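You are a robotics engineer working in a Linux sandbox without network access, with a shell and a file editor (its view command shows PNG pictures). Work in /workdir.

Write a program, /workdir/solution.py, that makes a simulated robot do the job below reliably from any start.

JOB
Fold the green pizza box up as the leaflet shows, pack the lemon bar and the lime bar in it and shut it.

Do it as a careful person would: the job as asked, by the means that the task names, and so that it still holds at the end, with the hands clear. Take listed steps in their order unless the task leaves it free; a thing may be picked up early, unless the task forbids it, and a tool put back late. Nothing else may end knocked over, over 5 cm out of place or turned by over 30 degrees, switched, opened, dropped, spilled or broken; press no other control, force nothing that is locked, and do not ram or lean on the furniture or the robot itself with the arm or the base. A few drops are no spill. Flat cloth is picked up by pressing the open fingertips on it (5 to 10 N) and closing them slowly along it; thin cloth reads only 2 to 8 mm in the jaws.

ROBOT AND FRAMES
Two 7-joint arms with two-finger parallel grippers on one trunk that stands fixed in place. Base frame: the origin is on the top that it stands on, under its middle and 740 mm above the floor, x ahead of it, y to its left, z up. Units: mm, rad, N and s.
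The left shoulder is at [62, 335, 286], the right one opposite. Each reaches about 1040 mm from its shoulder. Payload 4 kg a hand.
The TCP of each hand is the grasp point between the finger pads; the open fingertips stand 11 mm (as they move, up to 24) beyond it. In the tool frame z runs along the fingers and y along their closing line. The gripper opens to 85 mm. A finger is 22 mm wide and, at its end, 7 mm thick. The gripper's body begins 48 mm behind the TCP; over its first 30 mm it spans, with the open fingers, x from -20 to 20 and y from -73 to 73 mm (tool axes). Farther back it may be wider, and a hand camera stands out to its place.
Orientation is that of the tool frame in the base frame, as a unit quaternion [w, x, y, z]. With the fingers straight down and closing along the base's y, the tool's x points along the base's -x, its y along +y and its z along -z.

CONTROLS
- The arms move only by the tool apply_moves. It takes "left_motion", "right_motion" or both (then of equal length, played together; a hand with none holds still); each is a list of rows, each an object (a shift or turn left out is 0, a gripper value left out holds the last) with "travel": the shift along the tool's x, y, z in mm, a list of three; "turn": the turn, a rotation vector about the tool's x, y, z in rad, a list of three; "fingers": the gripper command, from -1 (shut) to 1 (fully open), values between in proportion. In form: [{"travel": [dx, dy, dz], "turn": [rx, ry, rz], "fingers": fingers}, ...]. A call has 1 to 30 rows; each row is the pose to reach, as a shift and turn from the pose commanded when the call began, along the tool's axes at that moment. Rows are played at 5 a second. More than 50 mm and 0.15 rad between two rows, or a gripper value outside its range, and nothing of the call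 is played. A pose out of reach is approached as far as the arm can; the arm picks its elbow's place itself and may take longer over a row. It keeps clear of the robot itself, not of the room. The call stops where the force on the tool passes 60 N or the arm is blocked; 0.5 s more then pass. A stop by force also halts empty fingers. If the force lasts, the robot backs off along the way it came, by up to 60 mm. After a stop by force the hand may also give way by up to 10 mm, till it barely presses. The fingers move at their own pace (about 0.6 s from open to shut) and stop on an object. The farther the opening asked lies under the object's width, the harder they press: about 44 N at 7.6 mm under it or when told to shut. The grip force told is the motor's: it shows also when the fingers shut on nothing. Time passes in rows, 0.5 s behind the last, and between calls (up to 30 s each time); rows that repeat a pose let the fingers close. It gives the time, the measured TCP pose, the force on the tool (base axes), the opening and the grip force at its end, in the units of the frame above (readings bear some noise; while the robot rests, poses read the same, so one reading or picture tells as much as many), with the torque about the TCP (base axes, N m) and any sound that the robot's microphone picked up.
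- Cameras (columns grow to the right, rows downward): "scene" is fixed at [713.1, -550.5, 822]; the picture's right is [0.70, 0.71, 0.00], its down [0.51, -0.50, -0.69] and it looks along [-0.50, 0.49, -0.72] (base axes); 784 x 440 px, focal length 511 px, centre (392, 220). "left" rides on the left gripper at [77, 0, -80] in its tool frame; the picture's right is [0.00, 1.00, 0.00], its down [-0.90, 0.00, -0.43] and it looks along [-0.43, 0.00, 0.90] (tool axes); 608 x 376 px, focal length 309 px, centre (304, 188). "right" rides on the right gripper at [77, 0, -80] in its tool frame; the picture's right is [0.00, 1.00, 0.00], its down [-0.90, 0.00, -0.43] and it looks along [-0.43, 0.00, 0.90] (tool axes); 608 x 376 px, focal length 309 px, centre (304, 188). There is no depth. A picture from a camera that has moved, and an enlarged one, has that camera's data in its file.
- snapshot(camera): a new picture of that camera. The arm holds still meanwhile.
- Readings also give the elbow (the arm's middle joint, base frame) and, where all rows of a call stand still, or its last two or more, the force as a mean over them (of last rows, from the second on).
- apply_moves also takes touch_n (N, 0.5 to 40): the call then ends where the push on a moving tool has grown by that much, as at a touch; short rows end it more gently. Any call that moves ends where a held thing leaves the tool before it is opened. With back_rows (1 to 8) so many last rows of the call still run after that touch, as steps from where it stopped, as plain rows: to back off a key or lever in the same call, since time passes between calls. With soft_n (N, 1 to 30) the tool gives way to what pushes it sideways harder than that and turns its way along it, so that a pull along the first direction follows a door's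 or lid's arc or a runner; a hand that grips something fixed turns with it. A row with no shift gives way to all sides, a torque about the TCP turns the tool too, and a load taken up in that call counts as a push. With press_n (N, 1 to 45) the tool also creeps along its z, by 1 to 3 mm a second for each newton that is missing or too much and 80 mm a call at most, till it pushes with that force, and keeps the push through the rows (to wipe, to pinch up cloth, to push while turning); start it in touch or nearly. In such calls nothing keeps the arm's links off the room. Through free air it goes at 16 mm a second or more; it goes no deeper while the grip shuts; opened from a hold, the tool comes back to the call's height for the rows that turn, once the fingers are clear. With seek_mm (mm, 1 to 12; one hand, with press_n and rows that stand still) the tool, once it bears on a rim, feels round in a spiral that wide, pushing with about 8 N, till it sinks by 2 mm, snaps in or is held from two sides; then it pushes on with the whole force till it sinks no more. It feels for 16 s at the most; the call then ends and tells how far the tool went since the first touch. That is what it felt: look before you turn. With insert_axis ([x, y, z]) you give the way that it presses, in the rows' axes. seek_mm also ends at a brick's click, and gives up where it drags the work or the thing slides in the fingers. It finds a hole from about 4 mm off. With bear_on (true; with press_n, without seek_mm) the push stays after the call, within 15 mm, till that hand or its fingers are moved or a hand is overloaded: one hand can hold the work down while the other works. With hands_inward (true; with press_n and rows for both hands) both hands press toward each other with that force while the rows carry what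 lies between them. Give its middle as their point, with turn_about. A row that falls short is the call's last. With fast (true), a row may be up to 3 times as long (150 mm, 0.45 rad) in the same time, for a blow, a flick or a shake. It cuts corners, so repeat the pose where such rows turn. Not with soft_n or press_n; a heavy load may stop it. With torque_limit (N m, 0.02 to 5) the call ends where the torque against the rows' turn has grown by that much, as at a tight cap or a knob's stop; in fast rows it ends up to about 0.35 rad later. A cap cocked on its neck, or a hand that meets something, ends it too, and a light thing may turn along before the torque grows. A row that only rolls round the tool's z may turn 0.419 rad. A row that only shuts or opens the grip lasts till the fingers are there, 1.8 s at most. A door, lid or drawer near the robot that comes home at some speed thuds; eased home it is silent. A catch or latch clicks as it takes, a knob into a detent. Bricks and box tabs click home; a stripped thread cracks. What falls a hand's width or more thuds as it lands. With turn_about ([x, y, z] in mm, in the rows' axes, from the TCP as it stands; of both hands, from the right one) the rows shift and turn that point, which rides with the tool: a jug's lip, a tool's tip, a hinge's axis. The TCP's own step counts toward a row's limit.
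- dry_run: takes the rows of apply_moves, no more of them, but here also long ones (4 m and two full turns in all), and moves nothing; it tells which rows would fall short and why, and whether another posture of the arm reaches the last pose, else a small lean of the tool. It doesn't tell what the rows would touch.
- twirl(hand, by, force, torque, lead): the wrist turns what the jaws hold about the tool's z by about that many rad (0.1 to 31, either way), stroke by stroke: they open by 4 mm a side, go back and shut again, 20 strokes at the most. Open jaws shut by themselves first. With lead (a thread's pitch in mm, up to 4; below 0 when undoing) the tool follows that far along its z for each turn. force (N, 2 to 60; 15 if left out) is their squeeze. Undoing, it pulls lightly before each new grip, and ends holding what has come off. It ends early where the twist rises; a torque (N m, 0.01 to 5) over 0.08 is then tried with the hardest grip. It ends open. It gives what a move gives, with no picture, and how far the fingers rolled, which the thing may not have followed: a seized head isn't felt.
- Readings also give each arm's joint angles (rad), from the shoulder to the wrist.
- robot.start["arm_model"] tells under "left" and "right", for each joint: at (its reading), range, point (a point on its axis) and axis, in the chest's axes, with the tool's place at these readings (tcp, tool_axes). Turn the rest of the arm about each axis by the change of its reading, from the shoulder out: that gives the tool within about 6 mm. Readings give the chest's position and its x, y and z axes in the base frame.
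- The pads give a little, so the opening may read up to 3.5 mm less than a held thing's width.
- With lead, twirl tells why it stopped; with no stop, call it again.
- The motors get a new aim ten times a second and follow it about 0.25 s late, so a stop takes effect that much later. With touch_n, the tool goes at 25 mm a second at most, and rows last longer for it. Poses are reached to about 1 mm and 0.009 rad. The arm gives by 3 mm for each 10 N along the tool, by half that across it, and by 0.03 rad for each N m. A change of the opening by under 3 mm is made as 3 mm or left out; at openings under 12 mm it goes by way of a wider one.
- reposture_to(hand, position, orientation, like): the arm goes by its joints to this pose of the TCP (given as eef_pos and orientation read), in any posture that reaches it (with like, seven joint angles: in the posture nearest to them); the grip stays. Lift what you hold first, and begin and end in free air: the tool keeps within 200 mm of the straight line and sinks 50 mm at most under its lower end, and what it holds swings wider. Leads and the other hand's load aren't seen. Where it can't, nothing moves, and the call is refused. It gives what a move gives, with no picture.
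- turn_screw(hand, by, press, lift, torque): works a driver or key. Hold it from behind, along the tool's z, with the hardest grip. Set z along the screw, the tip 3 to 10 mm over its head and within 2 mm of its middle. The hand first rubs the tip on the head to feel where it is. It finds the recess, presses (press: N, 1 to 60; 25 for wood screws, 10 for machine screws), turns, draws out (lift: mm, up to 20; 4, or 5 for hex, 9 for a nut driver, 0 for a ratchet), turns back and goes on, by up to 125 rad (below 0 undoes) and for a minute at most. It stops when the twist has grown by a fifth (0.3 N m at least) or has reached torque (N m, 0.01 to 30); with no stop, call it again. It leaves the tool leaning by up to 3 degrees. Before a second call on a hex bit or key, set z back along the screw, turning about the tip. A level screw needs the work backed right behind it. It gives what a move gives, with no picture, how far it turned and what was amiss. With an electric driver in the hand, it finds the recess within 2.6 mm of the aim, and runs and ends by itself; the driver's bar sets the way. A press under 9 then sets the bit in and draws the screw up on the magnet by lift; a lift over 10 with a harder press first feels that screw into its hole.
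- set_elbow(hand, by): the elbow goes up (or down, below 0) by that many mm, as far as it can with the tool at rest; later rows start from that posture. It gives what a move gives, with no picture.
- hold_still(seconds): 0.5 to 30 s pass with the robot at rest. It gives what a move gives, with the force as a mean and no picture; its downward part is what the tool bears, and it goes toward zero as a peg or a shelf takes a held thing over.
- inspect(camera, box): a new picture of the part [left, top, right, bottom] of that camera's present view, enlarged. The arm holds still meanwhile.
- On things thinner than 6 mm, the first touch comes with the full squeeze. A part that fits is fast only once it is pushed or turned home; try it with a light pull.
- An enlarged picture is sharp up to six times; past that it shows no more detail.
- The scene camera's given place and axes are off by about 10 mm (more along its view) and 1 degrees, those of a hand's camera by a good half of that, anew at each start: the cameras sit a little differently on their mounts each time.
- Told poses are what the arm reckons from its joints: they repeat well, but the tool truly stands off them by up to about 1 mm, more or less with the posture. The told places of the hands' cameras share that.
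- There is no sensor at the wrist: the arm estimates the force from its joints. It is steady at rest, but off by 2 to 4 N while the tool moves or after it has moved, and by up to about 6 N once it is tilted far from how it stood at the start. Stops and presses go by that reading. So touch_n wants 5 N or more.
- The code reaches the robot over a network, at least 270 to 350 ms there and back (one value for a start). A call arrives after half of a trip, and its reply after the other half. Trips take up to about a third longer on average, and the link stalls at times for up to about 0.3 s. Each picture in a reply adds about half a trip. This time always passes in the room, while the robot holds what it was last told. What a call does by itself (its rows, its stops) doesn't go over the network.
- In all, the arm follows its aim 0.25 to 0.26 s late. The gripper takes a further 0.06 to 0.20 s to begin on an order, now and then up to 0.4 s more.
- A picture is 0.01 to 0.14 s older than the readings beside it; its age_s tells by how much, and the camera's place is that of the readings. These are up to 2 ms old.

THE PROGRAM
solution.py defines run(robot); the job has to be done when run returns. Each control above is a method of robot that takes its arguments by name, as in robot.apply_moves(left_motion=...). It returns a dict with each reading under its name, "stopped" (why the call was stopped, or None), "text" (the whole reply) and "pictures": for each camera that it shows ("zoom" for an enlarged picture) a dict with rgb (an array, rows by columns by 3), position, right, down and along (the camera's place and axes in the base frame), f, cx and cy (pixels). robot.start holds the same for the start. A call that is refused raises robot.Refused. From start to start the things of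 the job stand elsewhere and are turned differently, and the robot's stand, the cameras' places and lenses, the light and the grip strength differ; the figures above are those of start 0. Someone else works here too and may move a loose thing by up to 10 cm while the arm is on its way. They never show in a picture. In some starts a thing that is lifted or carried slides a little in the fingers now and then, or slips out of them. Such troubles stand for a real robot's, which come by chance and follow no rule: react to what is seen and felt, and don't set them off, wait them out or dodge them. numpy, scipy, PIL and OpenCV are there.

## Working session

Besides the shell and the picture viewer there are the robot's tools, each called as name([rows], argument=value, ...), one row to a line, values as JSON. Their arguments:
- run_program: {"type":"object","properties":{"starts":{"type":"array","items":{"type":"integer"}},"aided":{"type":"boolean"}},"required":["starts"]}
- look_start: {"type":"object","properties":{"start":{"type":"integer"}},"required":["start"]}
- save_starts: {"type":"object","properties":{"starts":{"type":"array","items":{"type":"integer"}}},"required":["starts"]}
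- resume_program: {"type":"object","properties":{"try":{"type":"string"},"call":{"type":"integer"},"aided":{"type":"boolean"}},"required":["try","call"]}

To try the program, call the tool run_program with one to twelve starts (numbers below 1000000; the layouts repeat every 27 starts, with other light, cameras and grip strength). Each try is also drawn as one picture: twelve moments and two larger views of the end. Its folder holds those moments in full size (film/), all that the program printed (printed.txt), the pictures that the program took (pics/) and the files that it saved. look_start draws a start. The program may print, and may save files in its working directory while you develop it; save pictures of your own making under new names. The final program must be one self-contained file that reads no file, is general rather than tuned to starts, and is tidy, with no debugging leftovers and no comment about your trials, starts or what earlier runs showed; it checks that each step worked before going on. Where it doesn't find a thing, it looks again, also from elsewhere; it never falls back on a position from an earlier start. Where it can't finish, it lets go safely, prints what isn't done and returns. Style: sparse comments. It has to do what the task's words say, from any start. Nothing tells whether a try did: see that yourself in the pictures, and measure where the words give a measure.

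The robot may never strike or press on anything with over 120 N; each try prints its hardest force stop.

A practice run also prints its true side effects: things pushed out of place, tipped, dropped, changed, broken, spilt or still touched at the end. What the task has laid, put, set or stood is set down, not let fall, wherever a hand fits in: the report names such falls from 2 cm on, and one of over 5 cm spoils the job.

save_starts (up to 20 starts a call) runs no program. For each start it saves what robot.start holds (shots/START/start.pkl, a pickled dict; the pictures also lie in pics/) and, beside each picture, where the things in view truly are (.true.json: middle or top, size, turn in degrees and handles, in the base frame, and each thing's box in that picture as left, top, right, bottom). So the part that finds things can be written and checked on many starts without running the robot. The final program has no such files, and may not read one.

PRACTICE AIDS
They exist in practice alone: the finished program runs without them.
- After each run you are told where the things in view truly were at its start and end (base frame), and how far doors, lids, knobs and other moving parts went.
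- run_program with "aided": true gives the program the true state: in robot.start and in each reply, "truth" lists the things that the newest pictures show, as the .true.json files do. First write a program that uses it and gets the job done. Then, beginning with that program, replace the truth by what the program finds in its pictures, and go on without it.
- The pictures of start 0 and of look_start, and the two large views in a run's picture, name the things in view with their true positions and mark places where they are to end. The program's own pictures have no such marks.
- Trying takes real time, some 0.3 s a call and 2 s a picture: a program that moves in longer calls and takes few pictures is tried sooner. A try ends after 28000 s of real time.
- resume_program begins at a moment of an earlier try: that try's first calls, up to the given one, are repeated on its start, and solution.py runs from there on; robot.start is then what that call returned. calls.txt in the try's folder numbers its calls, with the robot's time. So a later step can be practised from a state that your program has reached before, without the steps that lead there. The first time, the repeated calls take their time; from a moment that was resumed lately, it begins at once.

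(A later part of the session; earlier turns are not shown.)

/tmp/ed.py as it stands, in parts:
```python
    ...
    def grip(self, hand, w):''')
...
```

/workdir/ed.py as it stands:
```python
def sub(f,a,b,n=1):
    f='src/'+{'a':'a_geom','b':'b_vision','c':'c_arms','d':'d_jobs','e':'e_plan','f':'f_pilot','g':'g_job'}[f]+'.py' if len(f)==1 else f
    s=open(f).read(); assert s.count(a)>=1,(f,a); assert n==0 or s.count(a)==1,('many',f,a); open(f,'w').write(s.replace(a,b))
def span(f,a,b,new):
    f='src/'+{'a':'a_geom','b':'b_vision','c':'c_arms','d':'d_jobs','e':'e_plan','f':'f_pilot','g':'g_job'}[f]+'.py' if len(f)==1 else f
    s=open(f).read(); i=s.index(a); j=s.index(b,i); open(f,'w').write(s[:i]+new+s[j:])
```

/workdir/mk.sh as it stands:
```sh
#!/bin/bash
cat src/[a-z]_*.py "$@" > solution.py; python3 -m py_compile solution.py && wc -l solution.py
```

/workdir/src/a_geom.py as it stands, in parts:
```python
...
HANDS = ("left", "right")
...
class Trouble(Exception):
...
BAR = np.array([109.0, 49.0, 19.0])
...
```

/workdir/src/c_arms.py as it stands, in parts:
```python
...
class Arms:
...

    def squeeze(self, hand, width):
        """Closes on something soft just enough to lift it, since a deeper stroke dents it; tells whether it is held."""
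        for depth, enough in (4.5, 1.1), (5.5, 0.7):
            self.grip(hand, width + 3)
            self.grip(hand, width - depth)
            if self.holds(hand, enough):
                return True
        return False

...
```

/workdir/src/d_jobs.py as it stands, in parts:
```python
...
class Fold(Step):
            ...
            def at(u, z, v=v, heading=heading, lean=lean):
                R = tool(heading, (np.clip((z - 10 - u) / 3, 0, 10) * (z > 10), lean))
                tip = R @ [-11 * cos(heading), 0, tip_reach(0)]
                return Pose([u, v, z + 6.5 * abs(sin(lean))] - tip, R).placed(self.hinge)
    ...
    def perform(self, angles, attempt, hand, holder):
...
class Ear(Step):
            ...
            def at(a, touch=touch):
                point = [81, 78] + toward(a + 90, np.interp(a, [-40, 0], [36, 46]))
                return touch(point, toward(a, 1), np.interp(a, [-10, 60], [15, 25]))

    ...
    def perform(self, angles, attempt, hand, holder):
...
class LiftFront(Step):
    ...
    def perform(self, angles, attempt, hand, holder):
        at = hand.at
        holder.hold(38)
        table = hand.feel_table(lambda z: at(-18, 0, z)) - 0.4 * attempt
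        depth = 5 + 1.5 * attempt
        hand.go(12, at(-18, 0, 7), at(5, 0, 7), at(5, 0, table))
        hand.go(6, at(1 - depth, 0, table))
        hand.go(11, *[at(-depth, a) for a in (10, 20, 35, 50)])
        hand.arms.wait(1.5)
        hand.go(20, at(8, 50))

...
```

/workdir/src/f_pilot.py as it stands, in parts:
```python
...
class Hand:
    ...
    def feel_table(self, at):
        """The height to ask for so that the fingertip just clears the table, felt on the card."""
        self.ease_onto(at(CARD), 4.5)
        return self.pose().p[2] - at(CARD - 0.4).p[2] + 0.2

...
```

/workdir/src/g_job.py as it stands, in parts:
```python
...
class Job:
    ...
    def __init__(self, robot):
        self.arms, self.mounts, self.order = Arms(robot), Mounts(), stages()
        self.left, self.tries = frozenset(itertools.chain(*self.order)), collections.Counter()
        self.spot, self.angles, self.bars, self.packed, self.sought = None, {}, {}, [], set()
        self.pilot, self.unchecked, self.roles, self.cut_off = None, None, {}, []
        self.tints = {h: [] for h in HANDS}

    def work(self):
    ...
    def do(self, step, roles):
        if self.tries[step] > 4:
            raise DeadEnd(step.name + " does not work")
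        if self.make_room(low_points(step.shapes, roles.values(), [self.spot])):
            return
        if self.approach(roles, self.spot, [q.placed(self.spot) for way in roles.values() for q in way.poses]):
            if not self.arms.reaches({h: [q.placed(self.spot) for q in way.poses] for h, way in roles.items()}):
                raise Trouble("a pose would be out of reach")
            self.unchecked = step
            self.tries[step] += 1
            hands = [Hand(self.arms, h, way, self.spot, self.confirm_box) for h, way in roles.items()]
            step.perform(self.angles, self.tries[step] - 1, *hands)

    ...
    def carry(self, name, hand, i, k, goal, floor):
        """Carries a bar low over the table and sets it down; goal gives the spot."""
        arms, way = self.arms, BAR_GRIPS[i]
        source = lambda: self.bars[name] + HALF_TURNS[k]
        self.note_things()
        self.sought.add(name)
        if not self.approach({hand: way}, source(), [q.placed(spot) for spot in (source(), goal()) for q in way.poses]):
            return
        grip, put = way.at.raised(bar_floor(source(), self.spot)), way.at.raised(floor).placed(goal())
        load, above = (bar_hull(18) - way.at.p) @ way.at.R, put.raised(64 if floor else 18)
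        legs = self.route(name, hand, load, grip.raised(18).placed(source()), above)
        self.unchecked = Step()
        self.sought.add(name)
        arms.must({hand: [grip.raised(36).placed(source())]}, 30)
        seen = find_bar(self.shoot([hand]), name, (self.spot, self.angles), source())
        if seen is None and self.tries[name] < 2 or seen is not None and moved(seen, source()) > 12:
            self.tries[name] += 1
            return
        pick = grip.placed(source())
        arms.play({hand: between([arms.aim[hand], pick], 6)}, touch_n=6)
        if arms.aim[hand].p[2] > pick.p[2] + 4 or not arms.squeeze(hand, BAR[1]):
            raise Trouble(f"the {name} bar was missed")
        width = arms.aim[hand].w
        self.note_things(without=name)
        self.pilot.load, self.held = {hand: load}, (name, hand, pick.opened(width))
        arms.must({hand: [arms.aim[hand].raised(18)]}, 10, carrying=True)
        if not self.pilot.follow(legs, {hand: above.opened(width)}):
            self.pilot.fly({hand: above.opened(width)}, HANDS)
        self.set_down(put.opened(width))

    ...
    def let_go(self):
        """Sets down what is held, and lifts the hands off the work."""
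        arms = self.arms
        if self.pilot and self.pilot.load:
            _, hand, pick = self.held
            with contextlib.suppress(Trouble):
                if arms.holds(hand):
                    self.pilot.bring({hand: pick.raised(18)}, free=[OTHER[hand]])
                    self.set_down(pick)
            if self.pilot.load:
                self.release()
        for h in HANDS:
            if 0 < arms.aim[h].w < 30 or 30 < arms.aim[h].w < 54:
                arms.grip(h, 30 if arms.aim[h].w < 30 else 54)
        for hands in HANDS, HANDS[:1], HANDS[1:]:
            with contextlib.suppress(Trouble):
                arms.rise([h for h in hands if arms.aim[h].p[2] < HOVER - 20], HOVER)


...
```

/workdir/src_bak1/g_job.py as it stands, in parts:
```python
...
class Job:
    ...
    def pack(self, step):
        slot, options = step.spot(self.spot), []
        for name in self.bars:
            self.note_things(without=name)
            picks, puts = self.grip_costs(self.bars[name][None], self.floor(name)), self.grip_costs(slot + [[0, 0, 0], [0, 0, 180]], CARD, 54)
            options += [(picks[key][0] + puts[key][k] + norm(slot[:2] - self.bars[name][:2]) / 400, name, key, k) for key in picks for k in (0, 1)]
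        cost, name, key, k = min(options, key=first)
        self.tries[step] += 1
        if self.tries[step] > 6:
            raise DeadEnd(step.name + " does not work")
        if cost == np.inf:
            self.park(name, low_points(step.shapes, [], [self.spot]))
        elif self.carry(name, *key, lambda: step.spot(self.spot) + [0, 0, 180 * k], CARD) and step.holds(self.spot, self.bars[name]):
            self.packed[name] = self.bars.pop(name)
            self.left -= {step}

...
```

```bash
cd /workdir && cat > e51.py <<'EOF'
from ed import *
sub('c', '''    def squeeze(self, hand, width):
        """Closes on something soft just enough to lift it, since a deeper stroke dents it; tells whether it is held."""
        for depth, enough in (4.5, 1.1), (5.5, 0.7):
''', '''    def squeeze(self, hand, width, firmly):
        """Closes on something soft just enough to lift it, since a deeper stroke dents it; tells whether it is held."""
        for depth, enough in [(4.5, 1.1), (5.5, 0.7)][firmly:]:
''')
sub('g', '''not arms.squeeze(hand, BAR[1]):
            raise Trouble(f"the {name} bar was missed")
        width = arms.aim[hand].w
''', '''not arms.squeeze(hand, BAR[1], self.slipped):
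            raise Trouble(f"the {name} bar was missed")
        width, self.slipped = arms.aim[hand].w, False
''')
sub('g', '''            _, hand, pick = self.held
''', '''            (_, hand, pick), self.slipped = self.held, True
''')
sub('g', '''        self.tints = {h: [] for h in HANDS}
''', '''        self.tints, self.held, self.slipped = {h: [] for h in HANDS}, None, False
''')
sub('g', 'if self.tries[step] > 4:', 'if self.tries[step] > 6:')
sub('g', 'step.perform(self.angles, self.tries[step] - 1, *hands)', 'step.perform(self.angles, (self.tries[step] - 1) % 4, *hands)')
sub('d', '''        table = hand.feel_table(lambda z: at(-18, 0, z)) - 0.4 * attempt
        depth = 5 + 1.5 * attempt
''', '''        table = hand.feel_table(lambda z: at(-18, 0, z)) - 0.4 - 0.3 * attempt
        depth = 6 + attempt
''')
sub('g', '''            if 0 < arms.aim[h].w < 30 or 30 < arms.aim[h].w < 54:
                arms.grip(h, 30 if arms.aim[h].w < 30 else 54)
''', '''            if 0 < arms.aim[h].w < 30 or 30 < arms.aim[h].w < 54:
                with contextlib.suppress(Trouble):
                    arms.grip(h, 30 if arms.aim[h].w < 30 else 54)
''')
EOF
python3 e51.py && ./mk.sh t_aid.py
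python3 -c "print([(n,n%27) for n in (147,1111,1069,1022,1042,1099,1109,1049,1033,1088,1014,1001)])"
```

```text
2304 solution.py
[(147, 12), (1111, 4), (1069, 16), (1022, 23), (1042, 16), (1099, 19), (1109, 2), (1049, 23), (1033, 7), (1088, 8), (1014, 15), (1001, 2)]
```

```bash
cd /workdir && ls && cat mk.sh && wc -l src/*.py solution.py && ls runs | tail -5
```

```text
__pycache__
avg.npy
cal.pkl
camstats.pkl
cn.py
colours.pkl
dbg.py
dbg2.py
dbg3.py
dj.py
dl.py
dv.py
e1.py
e10.py
e11.py
e12.py
e13.py
e14.py
e15.py
e16.py
e17.py
e18.py
e19.py
e2.py
e20.py
e21.py
e22.py
e23.py
e24.py
e25.py
e26.py
e27.py
e28.py
e29.py
e3.py
e30.py
e31.py
e32.py
e33.py
e34.py
e35.py
e36.py
e37.py
e38.py
e39.py
e4.py
e40.py
e41.py
e42.py
e43.py
e44.py
e45.py
e46.py
e47.py
e48.py
e49.py
e5.py
e50.py
e51.py
e6.py
e7.py
e8.py
e9.py
ed.py
exp.py
exp2.py
fail18.pkl
fail50.pkl
lc.sh
lg.sh
lib0.py
lx.sh
mem.py
mk.sh
mkexp.py
mont.py
mv.py
o1.txt
o2.txt
old_d_jobs.py.txt
pics
pr.py
pv.py
pv2.py
rb.py
rect.py
rl.sh
roll.py
rooms.pkl
rooms8.pkl
rooms_raw.pkl
rs.py
runs
seen.pkl
shots
sm.py
solution.py
src
src_bak1
src_bak2
src_bak3
src_bak4
src_bak5
st.sh
start0
stats.py
stub.py
sv.py
t1.py
t10.py
t11.py
t12.py
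t13.py
t14.py
t15.py
t16.py
t17.py
t18.py
t19.py
t2.py
t20.py
t21.py
t22.py
t23.py
t3.py
t30.py
t31.py
t32.py
t33.py
t34.py
t35.py
t36.py
t37.py
t38.py
t39.py
t4.py
t40.py
t41.py
t42.py
t43.py
t44.py
t5.py
t50.py
t51.py
t52.py
t53.py
t54.py
t55.py
t56.py
t57.py
t58.py
t59.py
t6.py
t60.py
t7.py
t8.py
t9.py
t_aid.py
t_probe.py
t_res.py
t_survey.py
tr.sh
tv.py
v
x1.py
x2.py
x3.py
x4.py
x5.py
x6.py
x7.py
x_base.py
#!/bin/bash
cat src/[a-z]_*.py "$@" > solution.py; python3 -m py_compile solution.py && wc -l solution.py
   311 src/a_geom.py
   435 src/b_vision.py
   125 src/c_arms.py
   427 src/d_jobs.py
   191 src/e_plan.py
   257 src/f_pilot.py
   448 src/g_job.py
  2304 solution.py
  4498 total
096_start149
096_start153
096_start163
096_start164
096_start166
```

```bash
cd /workdir && ./mk.sh t_aid.py && cat t_aid.py | head -120 && cat tr.sh
```

```text
2304 solution.py


# ---- dev patch: logs, saved views, truth
import pickle, time, traceback
OVERRIDE = False
LOG, SHOTS, OTHERS = [], [], {}
NAMES = {'left side': ('side', -1), 'right side': ('side', 1), 'back wall': 'back', 'front wall': 'front', 'wall top': 'rim', 'inner wall': 'inner', 'lid': 'lid', 'lid flap': 'flap',
         'left lid wing': ('wing', -1), 'right lid wing': ('wing', 1), 'left back ear': ('ear', -1, 1), 'right back ear': ('ear', 1, 1), 'left front ear': ('ear', -1, -1), 'right front ear': ('ear', 1, -1)}
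TRUTH = dict(angles={}, bars={}, spot=None, tilt={})
def short(k): return k if isinstance(k, str) else k[0][0] + ''.join('-+'[v > 0] for v in k[1:])
def label(st): return type(st).__name__ + (' ' + short(st.panel) if hasattr(st, 'panel') else '')
def I(v): return ' '.join(str(int(round(x))) for x in v)
def absorb(r):
    old = dict(TRUTH['angles']), TRUTH['spot'], dict(TRUTH['bars']); o = []
    for t in r.get('truth') or []:
        n = t['name']
        if n == 'green pizza box': TRUTH['spot'] = np.r_[t['centre'][:2], wrap(t['yaw'] - 90) + 90]; TRUTH['tilt']['box'] = t.get('tilt')
        elif n[16:] in NAMES and 'now' in t: TRUTH['angles'][NAMES[n[16:]]] = t['now']
        elif not n.startswith('green pizza') and not n.endswith(' bar'):
            c = np.array(t['centre'][:2]); was = OTHERS.setdefault(n, c)
            if norm(c - was) > 2.5: o.append(f'MOVED {n}({I(c - was)})'); OTHERS[n] = c
        elif n.endswith(' bar') and n[:-4] in BARS: TRUTH['bars'][n[:-4]] = np.r_[t['centre'][:2], wrap(t['yaw'] - 90, 180)]; TRUTH['tilt'][n] = (t.get('tilt'), t['centre'][2])
    o += [f'{short(k)}={v:.0f}' for k, v in TRUTH['angles'].items() if abs(v - old[0].get(k, 0)) > 0.9]
    if TRUTH['spot'] is not None and (old[1] is None or moved(old[1], TRUTH['spot']) > 0.9): o.append(f"box({I(TRUTH['spot'])})")
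    o += [f"{k}({I(v)}){TRUTH['tilt'][k + ' bar']}" for k, v in TRUTH['bars'].items() if k not in old[2] or moved(old[2][k], v) > 1.5]
    return ' '.join(o)
class Spy:
    def __init__(s, robot): s.r, s.start, s.Refused, s.n = robot, robot.start, robot.Refused, 0; absorb(robot.start)
    def __getattr__(s, name):
        def call(**k):
            r = getattr(s.r, name)(**k); s.n += 1; t = absorb(r)
            if name == 'dry_run':
                if 'short by' in r['text']: LOG.append('  #dry ' + r['text'][:200].replace('\n', ' '))
                return r
            o = f"  #{s.n} {r.get('time', 0):.0f}s {name[:5]}"
            if name != 'snapshot':
                for h in HANDS:
                    m = k.get(h + '_motion')
                    o += f" |{h[0]}" + (f"*{len(m)} p({I(r[h + '_eef_pos'])}) w{r[h + '_gripper_width']:.0f}/{r[h + '_gripper_force']:.0f}" if m else '') + f" F({I(r[h + '_contact_force'])})"
                o += ' ' + ' '.join(l[:150] for l in r['text'].split('\n') if l and not l.startswith(('time', 'left_', 'right_', 'chest', 'pictures', 'left joints', 'right joints', 'stops so')))
            if name != 'snapshot' or t: LOG.append(o + (' T: ' + t if t else ''))
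            return r
        return call
def spy_on(cls, name, f):
    g = getattr(cls, name)
    def h(self, *a, **k):
        LOG.append(f(self, *a, **k)); flush(); return g(self, *a, **k)
    setattr(cls, name, h)
def flush():
    open('log.txt', 'w').write('\n'.join(LOG) + '\n'); pickle.dump(SHOTS, open('shots.pkl', 'wb'))
def wayinfo(w):
    q = w.poses[1]; hd, ln = stance(q.R); return f'({I(q.p)}) h{hd:.0f} l({I(ln)})'
spy_on(Job, 'do', lambda s, st, roles: f"DO {'LEEWAY ' * (s.room.leeway > 0)}{label(st)} try{s.tries[st]} box({I(s.spot)}) " + ' '.join(f'{h}:{wayinfo(w)}' for h, w in roles.items()))
spy_on(Job, 'drag', lambda s, h, w, sp: f'DRAG {"LEEWAY " * (s.room.leeway > 0)}{h} {wayinfo(w)} ({I(sp[0])})->({I(sp[-1])}) n{len(sp)}')
spy_on(Job, 'carry', lambda s, n, h, i, k, g, f: f'CARRY {n} {h} {i}/{k} ({I(s.bars[n])})->({I(g())})')
spy_on(Job, 'recover', lambda s, t: f'TROUBLE {t} @' + '<'.join(f.name for f in traceback.extract_tb(t.__traceback__)[::-1][:5]))
spy_on(Job, 'stand_back', lambda s, p, e: f'STANDBACK {e} {s.sought}')
_mend = Arms.mend_elbow
def mend(self, h, slack):
    dev = lambda: norm(arm_shape(h, *self.aim[h][:2])[0] - self.last[h + '_elbow']); a = dev(); _mend(self, h, slack)
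    if a > slack: LOG.append(f'  MEND {h} {a:.0f}->{dev():.0f}')
Arms.mend_elbow = mend
_search = Flight.search
def search(self):
    if self.berth: LOG.append(f'BERTH {self.berth}')
    return _search(self)
Flight.search = search
_shoot = Job.shoot
def shoot(self, hands=HANDS):
    V = _shoot(self, hands)
    SHOTS.append(dict(call=self.arms.robot.n, last={k: v for k, v in self.arms.last.items() if k not in ('pictures', 'truth')}, told=[(v.told, v.f, v.centre) for v in V],
                      mounts=self.mounts.errors.copy(), trust=self.mounts.trust.copy(), spot=self.spot, angles=dict(self.angles), bars=dict(self.bars), by=traceback.extract_stack()[-2].name,
                      step=getattr(self, 'watching', None), truth=pickle.loads(pickle.dumps(TRUTH))))
    return V
Job.shoot = shoot
_map_room = Job.map_room
def map_room(self, views):
    _map_room(self, views)
    pickle.dump(dict(height=self.room.height, table=self.room.table, spot=self.spot, bars=self.bars), open('room.pkl', 'wb')); LOG.append(f'ROOM box({I(self.spot)}) ' + ' '.join(f'{k}({I(v)})' for k, v in self.bars.items()) + f' table({I(self.room.table.ravel())})')
Job.map_room = map_room
_fit, FITS = fit_box, []
def fit_box(*a, **k):
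    f = _fit(*a, **k); FITS.append(f); del FITS[:-1]; return f
_study = study
def study(*a):
    f = _study(*a); LOG.append(f'  ~ ({I(f.spot)}) sh{f.share:.2f} d{f.doubt:.1f} ' + ' '.join(f'{short(k)}={f.angles[k]:.0f}±{f.blur[k]:.0f}' for k in a[-1])); return f
_confirm = Job.confirm_box
def confirm(self):
    try: _confirm(self)
    finally: f = FITS[-1]; LOG.append(f'  ~ confirm {np.round(f.spot - self.spot, 1)} sh{f.share:.2f} d{f.doubt:.1f}')
Job.confirm_box = confirm
_look = Job.look
def look(self, step=Step()):
    self.watching = label(step) if type(step) is not Step else None
    _look(self, step)
    o = 'SEE ' + (label(step) + ' ' + ' '.join(f'{short(k)}={self.angles.get(k, 0):.0f}' for k in step.watch) if self.watching else '')
    if TRUTH['spot'] is not None:
        o += f" err({np.round(self.spot - TRUTH['spot'], 1)}) " + ' '.join(f'{short(k)}:{self.angles.get(k, 0) - v:+.0f}' for k, v in TRUTH['angles'].items() if abs(self.angles.get(k, 0) - v) > 6)
    LOG.append(o if self.watching else '  ' + o); self.watching = None
Job.look = look
_run = run
def run(robot):
    t = time.time()
    try: _run(Spy(robot))
    except Exception: LOG.append(traceback.format_exc()); print(traceback.format_exc(limit=-2)[-300:])
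    finally: LOG.append(f'END real {time.time() - t:.0f}s'); flush()
_plan = Plan.__init__
def plan_init(self, *a):
    _plan(self, *a); LOG.append('PLAN ' + ' '.join(f'{label(s)}:{np.isfinite(c).sum()}' + f'/LEEWAY{self.leeway[s]}' * (self.leeway[s] > 0) for s, c in self.own.items()))
Plan.__init__ = plan_init
#!/bin/bash
# tr.sh RUNPREFIX : troubles
for d in runs/$1*; do echo "== ${d#runs/} mend $(grep -c MEND $d/log.txt) dry $(grep -c '#dry' $d/log.txt) retry: $(grep -E '^DO .*try[1-9]' $d/log.txt | awk '{print $2 $3}' | tr '\n' ' ')"; grep -oE "^TROUBLE.*|^BERTH.*|LEEWAY [A-Za-z]*|MOVED [^)]*\)|^Traceback|^[A-Za-z]*Error.*" $d/log.txt | cut -c1-${2:-130} | uniq -c | head -12; done
```

run_program(starts=[147,1111,1069,1022,1042,1099,1109,1049,1033,1088,1014,1001], aided=true)

```text
start 147: the program ran to its end; ended at 926 s after 458 calls; force stops 0; side effects: none; picture: runs/103_start147/film.png
truly, at the start (base frame, mm): green pizza box middle [188.0, -116.0, 2.0], turned -167.0 degrees; lemon bar middle [226.0, 226.0, 10.0], turned -40.0 degrees; green pizza box inside top [189.0, -117.0, 3.0], turned -167.0 degrees; lime bar middle [115.0, 125.0, 10.0], turned -11.0 degrees; green pizza box left back ear middle [312.0, -196.0, 2.0], turned to 0.0 degrees (shut 90.0, open 0.0); green pizza box left side middle [288.0, -92.0, 2.0], turned to -0.0 degrees (shut 90.0, open 0.0); green pizza box left front ear middle [263.0, 12.0, 2.0], turned to -0.0 degrees (shut 90.0, open 0.0); green pizza box left lid wing middle [326.0, -301.0, 2.0], turned to 0.0 degrees (shut 90.0, open 0.0); green pizza box back wall middle [213.0, -220.0, 2.0], turned to -0.0 degrees (shut 90.0, open 0.0); green pizza box lid middle [236.0, -319.0, 2.0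], turned to 0.0 degrees (shut 90.0, open 0.0); green pizza box front wall middle [164.0, -11.0, 2.0], turned to -0.0 degrees (shut 90.0, open 0.0)
truly, at the end (base frame, mm): green pizza box inside top [233.0, 51.0, 3.0], turned 178.0 degrees; green pizza box lid middle [233.0, 48.0, 50.0], turned to 91.4 degrees (shut 90.0, open 0.0); green pizza box left lid wing middle [306.0, 48.0, 30.0], turned to 88.1 degrees (shut 90.0, open 0.0); green pizza box left side middle [309.0, 50.0, 27.0], turned to 90.8 degrees (shut 90.0, open 0.0); green pizza box wall top middle [236.0, 131.0, 53.0], turned to 80.7 degrees (shut 90.0, open 0.0); green pizza box lid flap middle [235.0, 119.0, 27.0], turned to 101.2 degrees (shut 90.0, open 0.0); green pizza box inner wall middle [235.0, 127.0, 28.0], turned to 98.4 degrees (shut 90.0, open 0.0); green pizza box front wall middle [236.0, 134.0, 27.0], turned to 89.5 degrees (shut 90.0, open 0.0); green pizza box back wall middle [230.0, -29.0, 27.0], turned to 90.4 degrees (shut 90.0, open 0.0); green pizza box right lid wing middle [160.0, 53.0, 30.0], turned to 87.9 degrees (shut 90.0, open 0.0); green pizza box right side middle [156.0, 55.0, 27.0], turned to 89.8 degrees (shut 90.0, open 0.0)
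truly, parts that move: green pizza box left back ear turns from 90 (shut) to 0 (open) degrees: 0 at the start, -68.2 to 158.1 on the way, 90.5 at the end; green pizza box left side turns from 90 (shut) to 0 (open) degrees: -0 at the start, -0 to 157.8 on the way, 90.8 at the end; green pizza box left front ear turns from 90 (shut) to 0 (open) degrees: -0 at the start, -68.3 to 157.7 on the way, 89.6 at the end; green pizza box left lid wing turns from 90 (shut) to 0 (open) degrees: 0 at the start, -0.2 to 103.7 on the way, 88.1 at the end; green pizza box back wall turns from 90 (shut) to 0 (open) degrees: -0 at the start, -3.1 to 90.5 on the way, 90.4 at the end; green pizza box lid turns from 90 (shut) to 0 (open) degrees: 0 at the start, -0.8 to 91.4 on the way, 91.4 at the end; green pizza box front wall turns from 90 (shut) to 0 (open) degrees: -0 at the start, -0.2 to 90 on the way, 89.5 at the end; green pizza box right back ear turns from 90 (shut) to 0 (open) degrees: 0 at the start, -52.2 to 153.3 on the way, 90 at the end
The box is folded, holds both bars and is shut.

start 1111: the program ran to its end; ended at 888 s after 468 calls; force stops 0; side effects: none; picture: runs/103_start1111/film.png
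truly, at the start (base frame, mm): green pizza box middle [160.0, -157.0, 2.0], turned -169.0 degrees; lemon bar middle [208.0, 263.0, 10.0], turned 161.0 degrees; green pizza box inside top [160.0, -159.0, 3.0], turned -169.0 degrees; lime bar middle [152.0, 138.0, 10.0], turned -118.0 degrees; green pizza box left front ear middle [240.0, -33.0, 2.0], turned to -0.0 degrees (shut 90.0, open 0.0); green pizza box left back ear middle [280.0, -243.0, 2.0], turned to 0.0 degrees (shut 90.0, open 0.0); green pizza box left lid wing middle [290.0, -349.0, 2.0], turned to 0.0 degrees (shut 90.0, open 0.0); green pizza box left side middle [260.0, -138.0, 2.0], turned to -0.0 degrees (shut 90.0, open 0.0); green pizza box inner wall middle [129.0, 4.0, 2.0], turned to 0.0 degrees (shut 90.0, open 0.0); green pizza box wall top middle [134.0, -24.0, 2.0], turned to -0.0 degrees (shut 90.0, open 0.0); green pizza box front wall middle [140.0, -52.0, 2.0], turned to -0.0 degrees (shut 90.0, open 0.0); green pizza box back wall middle [180.0, -263.0, 2.0], turned to -0.0 degrees (shut 90.0, open 0.0); green pizza box lid middle [199.0, -363.0, 2.0], turned to 0.0 degrees (shut 90.0, open 0.0)
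truly, at the end (base frame, mm): green pizza box middle [256.0, 52.0, 2.0], turned 180.0 degrees; green pizza box inside top [256.0, 50.0, 3.0], turned 180.0 degrees; green pizza box lid middle [256.0, 47.0, 50.0], turned to 91.3 degrees (shut 90.0, open 0.0); green pizza box back wall middle [255.0, -30.0, 27.0], turned to 90.5 degrees (shut 90.0, open 0.0); green pizza box wall top middle [256.0, 130.0, 53.0], turned to 80.3 degrees (shut 90.0, open 0.0); green pizza box right back ear middle [207.0, -26.0, 27.0], turned to 90.0 degrees (shut 90.0, open 0.0); green pizza box right lid wing middle [183.0, 50.0, 30.0], turned to 88.0 degrees (shut 90.0, open 0.0); green pizza box right side middle [179.0, 52.0, 27.0], turned to 89.9 degrees (shut 90.0, open 0.0); green pizza box left lid wing middle [328.0, 50.0, 30.0], turned to 87.9 degrees (shut 90.0, open 0.0); green pizza box left side middle [332.0, 51.0, 27.0], turned to 89.8 degrees (shut 90.0, open 0.0); green pizza box lid flap middle [256.0, 119.0, 27.0], turned to 101.2 degrees (shut 90.0, open 0.0); green pizza box inner wall middle [256.0, 126.0, 28.0], turned to 98.8 degrees (shut 90.0, open 0.0); green pizza box front wall middle [256.0, 134.0, 27.0], turned to 89.5 degrees (shut 90.0, open 0.0); green pizza box right front ear middle [209.0, 130.0, 27.0], turned to 89.6 degrees (shut 90.0, open 0.0)
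truly, parts that move: green pizza box left front ear turns from 90 (shut) to 0 (open) degrees: -0 at the start, -69.3 to 157.1 on the way, 89.6 at the end; green pizza box left back ear turns from 90 (shut) to 0 (open) degrees: 0 at the start, -69.2 to 157.9 on the way, 90.1 at the end; green pizza box left lid wing turns from 90 (shut) to 0 (open) degrees: 0 at the start, -0.1 to 106.1 on the way, 87.9 at the end; green pizza box left side turns from 90 (shut) to 0 (open) degrees: -0 at the start, -0.1 to 158.1 on the way, 89.8 at the end; green pizza box inner wall turns from 90 (shut) to 0 (open) degrees: 0 at the start, 0 to 108.4 on the way, 98.8 at the end; green pizza box wall top turns from 90 (shut) to 0 (open) degrees: -0 at the start, -0.1 to 81.4 on the way, 80.3 at the end; green pizza box front wall turns from 90 (shut) to 0 (open) degrees: -0 at the start, -0.1 to 90.5 on the way, 89.5 at the end; green pizza box back wall turns from 90 (shut) to 0 (open) degrees: -0 at the start, -2.9 to 90.5 on the way, 90.5 at the end
The box is folded, holds both bars and is shut.

start 1069: the program ran to its end; ended at 1128 s after 568 calls; force stops 0; side effects: none; picture: runs/103_start1069/film.png
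truly, at the start (base frame, mm): green pizza box middle [48.0, 151.0, 2.0], turned 2.0 degrees; lemon bar middle [58.0, -177.0, 10.0], turned 4.0 degrees; green pizza box inside top [48.0, 152.0, 3.0], turned 2.0 degrees; lime bar middle [263.0, -208.0, 10.0], turned -58.0 degrees; loaf tin middle [445.0, -230.0, 35.0], turned -84.0 degrees; leaflet middle [357.0, 196.0, 133.0], turned -87.0 degrees; green pizza box right front ear middle [154.0, 46.0, 2.0], turned to -0.0 degrees (shut 90.0, open 0.0); green pizza box right side middle [151.0, 154.0, 2.0], turned to -0.0 degrees (shut 90.0, open 0.0)
truly, at the end (base frame, mm): green pizza box lid middle [181.0, -44.0, 50.0], turned to 91.5 degrees (shut 90.0, open 0.0); green pizza box right lid wing middle [253.0, -32.0, 30.0], turned to 88.0 degrees (shut 90.0, open 0.0); green pizza box right side middle [257.0, -33.0, 27.0], turned to 90.0 degrees (shut 90.0, open 0.0); green pizza box wall top middle [198.0, -126.0, 53.0], turned to 79.8 degrees (shut 90.0, open 0.0); green pizza box back wall middle [165.0, 31.0, 27.0], turned to 90.5 degrees (shut 90.0, open 0.0); green pizza box inner wall middle [197.0, -122.0, 29.0], turned to 99.3 degrees (shut 90.0, open 0.0); green pizza box front wall middle [199.0, -129.0, 27.0], turned to 89.5 degrees (shut 90.0, open 0.0); green pizza box left lid wing middle [110.0, -62.0, 30.0], turned to 88.1 degrees (shut 90.0, open 0.0); green pizza box left side middle [107.0, -64.0, 27.0], turned to 91.1 degrees (shut 90.0, open 0.0); leaflet middle [357.0, 196.0, 133.0], turned -87.0 degrees; loaf tin middle [445.0, -230.0, 35.0], turned -84.0 degrees
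truly, parts that move: green pizza box right front ear turns from 90 (shut) to 0 (open) degrees: -0 at the start, -51.4 to 156.3 on the way, 89.6 at the end; green pizza box right side turns from 90 (shut) to 0 (open) degrees: -0 at the start, -0.1 to 152.7 on the way, 90 at the end; green pizza box back wall turns from 90 (shut) to 0 (open) degrees: -0 at the start, -2.9 to 90.5 on the way, 90.5 at the end; green pizza box front wall turns from 90 (shut) to 0 (open) degrees: -0 at the start, -0.2 to 90 on the way, 89.5 at the end; green pizza box right lid wing turns from 90 (shut) to 0 (open) degrees: 0 at the start, -0.1 to 102 on the way, 88 at the end; green pizza box wall top turns from 90 (shut) to 0 (open) degrees: -0 at the start, -0 to 80.9 on the way, 79.8 at the end; green pizza box inner wall turns from 90 (shut) to 0 (open) degrees: 0 at the start, 0 to 107.8 on the way, 99.3 at the end; green pizza box right back ear turns from 90 (shut) to 0 (open) degrees: 0 at the start, -51.3 to 156.5 on the way, 90 at the end
The box is folded, holds both bars and is shut.

start 1022: the program ran to its end; ended at 1033 s after 551 calls; force stops 0; side effects: none; picture: runs/103_start1022/film.png
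truly, at the start (base frame, mm): green pizza box middle [179.0, 78.0, 2.0], turned 36.0 degrees; lemon bar middle [-1.0, -163.0, 10.0], turned 154.0 degrees; lime bar middle [140.0, -189.0, 10.0], turned 177.0 degrees; leaflet middle [477.0, 81.0, 133.0], turned -91.0 degrees; loaf tin middle [495.0, -280.0, 35.0], turned -84.0 degrees; green pizza box right front ear middle [324.0, 49.0, 2.0], turned to -0.0 degrees (shut 90.0, open 0.0); green pizza box inner wall middle [275.0, -56.0, 2.0], turned to 0.0 degrees (shut 90.0, open 0.0); green pizza box wall top middle [258.0, -33.0, 2.0], turned to -0.0 degrees (shut 90.0, open 0.0); green pizza box front wall middle [241.0, -10.0, 2.0], turned to -0.0 degrees (shut 90.0, open 0.0)
truly, at the end (base frame, mm): leaflet middle [477.0, 81.0, 133.0], turned -91.0 degrees; green pizza box wall top middle [209.0, -108.0, 53.0], turned to 80.2 degrees (shut 90.0, open 0.0); green pizza box right lid wing middle [284.0, -29.0, 31.0], turned to 88.0 degrees (shut 90.0, open 0.0); green pizza box right side middle [287.0, -31.0, 27.0], turned to 89.9 degrees (shut 90.0, open 0.0); green pizza box lid middle [211.0, -25.0, 50.0], turned to 91.2 degrees (shut 90.0, open 0.0); green pizza box inner wall middle [209.0, -104.0, 28.0], turned to 98.9 degrees (shut 90.0, open 0.0); green pizza box front wall middle [209.0, -111.0, 27.0], turned to 89.5 degrees (shut 90.0, open 0.0); green pizza box lid flap middle [209.0, -96.0, 28.0], turned to 100.7 degrees (shut 90.0, open 0.0); green pizza box back wall middle [213.0, 52.0, 27.0], turned to 90.5 degrees (shut 90.0, open 0.0); loaf tin middle [495.0, -280.0, 35.0], turned -84.0 degrees; green pizza box left side middle [134.0, -27.0, 27.0], turned to 90.0 degrees (shut 90.0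, open 0.0)
truly, parts that move: green pizza box right front ear turns from 90 (shut) to 0 (open) degrees: -0 at the start, -72.5 to 158.7 on the way, 89.6 at the end; green pizza box inner wall turns from 90 (shut) to 0 (open) degrees: 0 at the start, 0 to 113.1 on the way, 98.9 at the end; green pizza box wall top turns from 90 (shut) to 0 (open) degrees: -0 at the start, -0.1 to 81 on the way, 80.2 at the end; green pizza box front wall turns from 90 (shut) to 0 (open) degrees: -0 at the start, -0.2 to 90.5 on the way, 89.5 at the end; green pizza box right back ear turns from 90 (shut) to 0 (open) degrees: 0 at the start, -72.5 to 154.1 on the way, 90 at the end; green pizza box back wall turns from 90 (shut) to 0 (open) degrees: -0 at the start, -3.8 to 90.5 on the way, 90.5 at the end; green pizza box right lid wing turns from 90 (shut) to 0 (open) degrees: 0 at the start, -0.1 to 102.8 on the way, 88 at the end; green pizza box lid turns from 90 (shut) to 0 (open) degrees: 0 at the start, -0.8 to 91.2 on the way, 91.2 at the end
The box is folded, holds both bars and is shut.

start 1042: the program ran to its end; ended at 1211 s after 616 calls; force stops 0; side effects: none; picture: runs/103_start1042/film.png
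truly, at the start (base frame, mm): green pizza box middle [48.0, 151.0, 2.0], turned 2.0 degrees; lemon bar middle [58.0, -177.0, 10.0], turned 4.0 degrees; green pizza box inside top [48.0, 152.0, 3.0], turned 2.0 degrees; lime bar middle [263.0, -208.0, 10.0], turned -58.0 degrees; loaf tin middle [445.0, -230.0, 35.0], turned -84.0 degrees; leaflet middle [357.0, 196.0, 133.0], turned -87.0 degrees; green pizza box right front ear middle [154.0, 46.0, 2.0], turned to -0.0 degrees (shut 90.0, open 0.0); green pizza box right side middle [151.0, 154.0, 2.0], turned to -0.0 degrees (shut 90.0, open 0.0)
truly, at the end (base frame, mm): green pizza box lid middle [182.0, -48.0, 50.0], turned to 91.2 degrees (shut 90.0, open 0.0); green pizza box right lid wing middle [254.0, -36.0, 31.0], turned to 88.0 degrees (shut 90.0, open 0.0); green pizza box right side middle [258.0, -37.0, 27.0], turned to 89.9 degrees (shut 90.0, open 0.0); green pizza box wall top middle [199.0, -129.0, 53.0], turned to 79.9 degrees (shut 90.0, open 0.0); green pizza box back wall middle [166.0, 27.0, 27.0], turned to 90.5 degrees (shut 90.0, open 0.0); green pizza box inner wall middle [199.0, -126.0, 29.0], turned to 99.1 degrees (shut 90.0, open 0.0); green pizza box front wall middle [200.0, -133.0, 27.0], turned to 89.5 degrees (shut 90.0, open 0.0); green pizza box left lid wing middle [112.0, -66.0, 31.0], turned to 87.9 degrees (shut 90.0, open 0.0); green pizza box left side middle [108.0, -68.0, 27.0], turned to 89.7 degrees (shut 90.0, open 0.0); leaflet middle [357.0, 196.0, 133.0], turned -87.0 degrees; loaf tin middle [445.0, -230.0, 35.0], turned -84.0 degrees
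truly, parts that move: green pizza box right front ear turns from 90 (shut) to 0 (open) degrees: -0 at the start, -62.7 to 155.5 on the way, 89.6 at the end; green pizza box right side turns from 90 (shut) to 0 (open) degrees: -0 at the start, -0.1 to 156 on the way, 89.9 at the end; green pizza box back wall turns from 90 (shut) to 0 (open) degrees: -0 at the start, -3 to 90.5 on the way, 90.5 at the end; green pizza box front wall turns from 90 (shut) to 0 (open) degrees: -0 at the start, -0.2 to 90.5 on the way, 89.5 at the end; green pizza box inner wall turns from 90 (shut) to 0 (open) degrees: 0 at the start, 0 to 107.1 on the way, 99.1 at the end; green pizza box right back ear turns from 90 (shut) to 0 (open) degrees: 0 at the start, -62.7 to 155.3 on the way, 90 at the end; green pizza box right lid wing turns from 90 (shut) to 0 (open) degrees: 0 at the start, -0.1 to 105.3 on the way, 88 at the end; green pizza box wall top turns from 90 (shut) to 0 (open) degrees: -0 at the start, -0.1 to 81.1 on the way, 79.9 at the end
The box is folded, holds both bars and is shut.

start 1099: the program ran to its end; ended at 929 s after 472 calls; force stops 0; side effects: none; picture: runs/103_start1099/film.png
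truly, at the start (base frame, mm): green pizza box middle [161.0, 138.0, 2.0], turned -3.0 degrees; lemon bar middle [216.0, -281.0, 10.0], turned 22.0 degrees; green pizza box inside top [161.0, 139.0, 3.0], turned -3.0 degrees; lime bar middle [42.0, -147.0, 10.0], turned 68.0 degrees; loaf tin middle [495.0, -280.0, 35.0], turned -84.0 degrees; leaflet middle [430.0, 244.0, 133.0], turned -93.0 degrees; green pizza box right front ear middle [256.0, 24.0, 2.0], turned to -0.0 degrees (shut 90.0, open 0.0); green pizza box right side middle [263.0, 131.0, 2.0], turned to -0.0 degrees (shut 90.0, open 0.0); green pizza box right back ear middle [269.0, 238.0, 2.0], turned to 0.0 degrees (shut 90.0, open 0.0)
truly, at the end (base frame, mm): green pizza box middle [183.0, -6.0, 2.0], turned 12.0 degrees; green pizza box inside top [183.0, -5.0, 3.0], turned 12.0 degrees; green pizza box lid middle [182.0, -2.0, 50.0], turned to 91.1 degrees (shut 90.0, open 0.0); green pizza box wall top middle [199.0, -83.0, 53.0], turned to 79.9 degrees (shut 90.0, open 0.0); green pizza box left lid wing middle [111.0, -19.0, 31.0], turned to 87.9 degrees (shut 90.0, open 0.0); green pizza box lid flap middle [197.0, -72.0, 28.0], turned to 100.8 degrees (shut 90.0, open 0.0); green pizza box inner wall middle [198.0, -80.0, 29.0], turned to 99.2 degrees (shut 90.0, open 0.0); green pizza box left side middle [108.0, -22.0, 27.0], turned to 89.8 degrees (shut 90.0, open 0.0); green pizza box right lid wing middle [254.0, 10.0, 31.0], turned to 88.0 degrees (shut 90.0, open 0.0); green pizza box front wall middle [200.0, -86.0, 27.0], turned to 89.5 degrees (shut 90.0, open 0.0); green pizza box right side middle [258.0, 9.0, 27.0], turned to 89.8 degrees (shut 90.0, open 0.0); green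 pizza box back wall middle [166.0, 73.0, 27.0], turned to 90.5 degrees (shut 90.0, open 0.0); green pizza box right front ear middle [245.0, -74.0, 27.0], turned to 89.6 degrees (shut 90.0, open 0.0); green pizza box right back ear middle [215.0, 77.0, 27.0], turned to 95.2 degrees (shut 90.0, open 0.0); loaf tin middle [495.0, -280.0, 35.0], turned -84.0 degrees; leaflet middle [430.0, 244.0, 133.0], turned -93.0 degrees
truly, parts that move: green pizza box right front ear turns from 90 (shut) to 0 (open) degrees: -0 at the start, -72.4 to 156.7 on the way, 89.6 at the end; green pizza box right side turns from 90 (shut) to 0 (open) degrees: -0 at the start, -0.1 to 159 on the way, 89.8 at the end; green pizza box right back ear turns from 90 (shut) to 0 (open) degrees: 0 at the start, -72.3 to 165.7 on the way, 95.2 at the end; green pizza box back wall turns from 90 (shut) to 0 (open) degrees: -0 at the start, -3.4 to 90.5 on the way, 90.5 at the end; green pizza box left side turns from 90 (shut) to 0 (open) degrees: -0 at the start, -0 to 157.7 on the way, 89.8 at the end; green pizza box left back ear turns from 90 (shut) to 0 (open) degrees: 0 at the start, -68.1 to 156.8 on the way, 90.1 at the end; green pizza box front wall turns from 90 (shut) to 0 (open) degrees: -0 at the start, -0.4 to 90.5 on the way, 89.5 at the end; green pizza box lid turns from 90 (shut) to 0 (open) degrees: 0 at the start, -0.9 to 91.1 on the way, 91.1 at the end
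The box is folded, holds both bars and is shut.

start 1109: the program ran to its end; ended at 1114 s after 639 calls; force stops 0; side effects: none; picture: runs/103_start1109/film.png
truly, at the start (base frame, mm): green pizza box middle [166.0, 53.0, 2.0], turned -17.0 degrees; lemon bar middle [26.0, -195.0, 10.0], turned 34.0 degrees; green pizza box inside top [166.0, 55.0, 3.0], turned -17.0 degrees; lime bar middle [173.0, -292.0, 10.0], turned -170.0 degrees; leaflet middle [440.0, 133.0, 133.0], turned -93.0 degrees; green pizza box right side middle [264.0, 24.0, 2.0], turned to -0.0 degrees (shut 90.0, open 0.0); green pizza box right front ear middle [233.0, -79.0, 2.0], turned to -0.0 degrees (shut 90.0, open 0.0); green pizza box right back ear middle [294.0, 127.0, 2.0], turned to 0.0 degrees (shut 90.0, open 0.0); green pizza box front wall middle [135.0, -49.0, 2.0], turned to -0.0 degrees (shut 90.0, open 0.0); loaf tin middle [495.0, -280.0, 35.0], turned -84.0 degrees; green pizza box wall top middle [127.0, -77.0, 2.0], turned to -0.0 degrees (shut 90.0, open 0.0); green pizza box inner wall middle [119.0, -104.0, 2.0], turned to 0.0 degrees (shut 90.0, open 0.0); green pizza box back wall middle [196.0, 156.0, 2.0], turned to -0.0 degrees (shut 90.0, open 0.0); green pizza box right lid wing middle [314.0, 231.0, 2.0], turned to 0.0 degrees (shut 90.0, open 0.0); green pizza box left side middle [68.0, 83.0, 2.0], turned to -0.0 degrees (shut 90.0, open 0.0); green pizza box lid middle [226.0, 254.0, 2.0], turned to 0.0 degrees (shut 90.0, open 0.0)
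truly, at the end (base frame, mm): green pizza box middle [193.0, -198.0, 2.0], turned 0.0 degrees; lemon bar middle [10.0, -284.0, 10.0], turned 35.0 degrees; green pizza box inside top [193.0, -197.0, 3.0], turned 0.0 degrees; lime bar middle [194.0, -155.0, 13.0], turned -90.0 degrees; green pizza box wall top middle [193.0, -277.0, 53.0], turned to 75.7 degrees (shut 90.0, open 0.0); green pizza box inner wall middle [193.0, -273.0, 29.0], turned to 103.2 degrees (shut 90.0, open 0.0); green pizza box front wall middle [193.0, -280.0, 27.0], turned to 89.6 degrees (shut 90.0, open 0.0); green pizza box right side middle [269.0, -198.0, 27.0], turned to 91.4 degrees (shut 90.0, open 0.0); green pizza box left side middle [116.0, -198.0, 27.0], turned to 89.5 degrees (shut 90.0, open 0.0); green pizza box right back ear middle [240.0, -120.0, 26.0], turned to 91.2 degrees (shut 90.0, open 0.0); green pizza box left back ear middle [145.0, -119.0, 27.0], turned to 88.5 degrees (shut 90.0, open 0.0); green pizza box back wall middle [193.0, -96.0, 17.0], turned to 36.1 degrees (shut 90.0, open 0.0); green pizza box lid middle [192.0, -13.0, 76.0], turned to -0.9 degrees (shut 90.0, open 0.0); green pizza box right lid wing middle [274.0, -20.0, 91.0], turned to 59.7 degrees (shut 90.0, open 0.0); green pizza box left lid wing middle [110.0, -20.0, 91.0], turned to 58.1 degrees (shut 90.0, open 0.0); green pizza box lid flap middle [192.0, 35.0, 134.0], turned to 101.3 degrees (shut 90.0, open 0.0)
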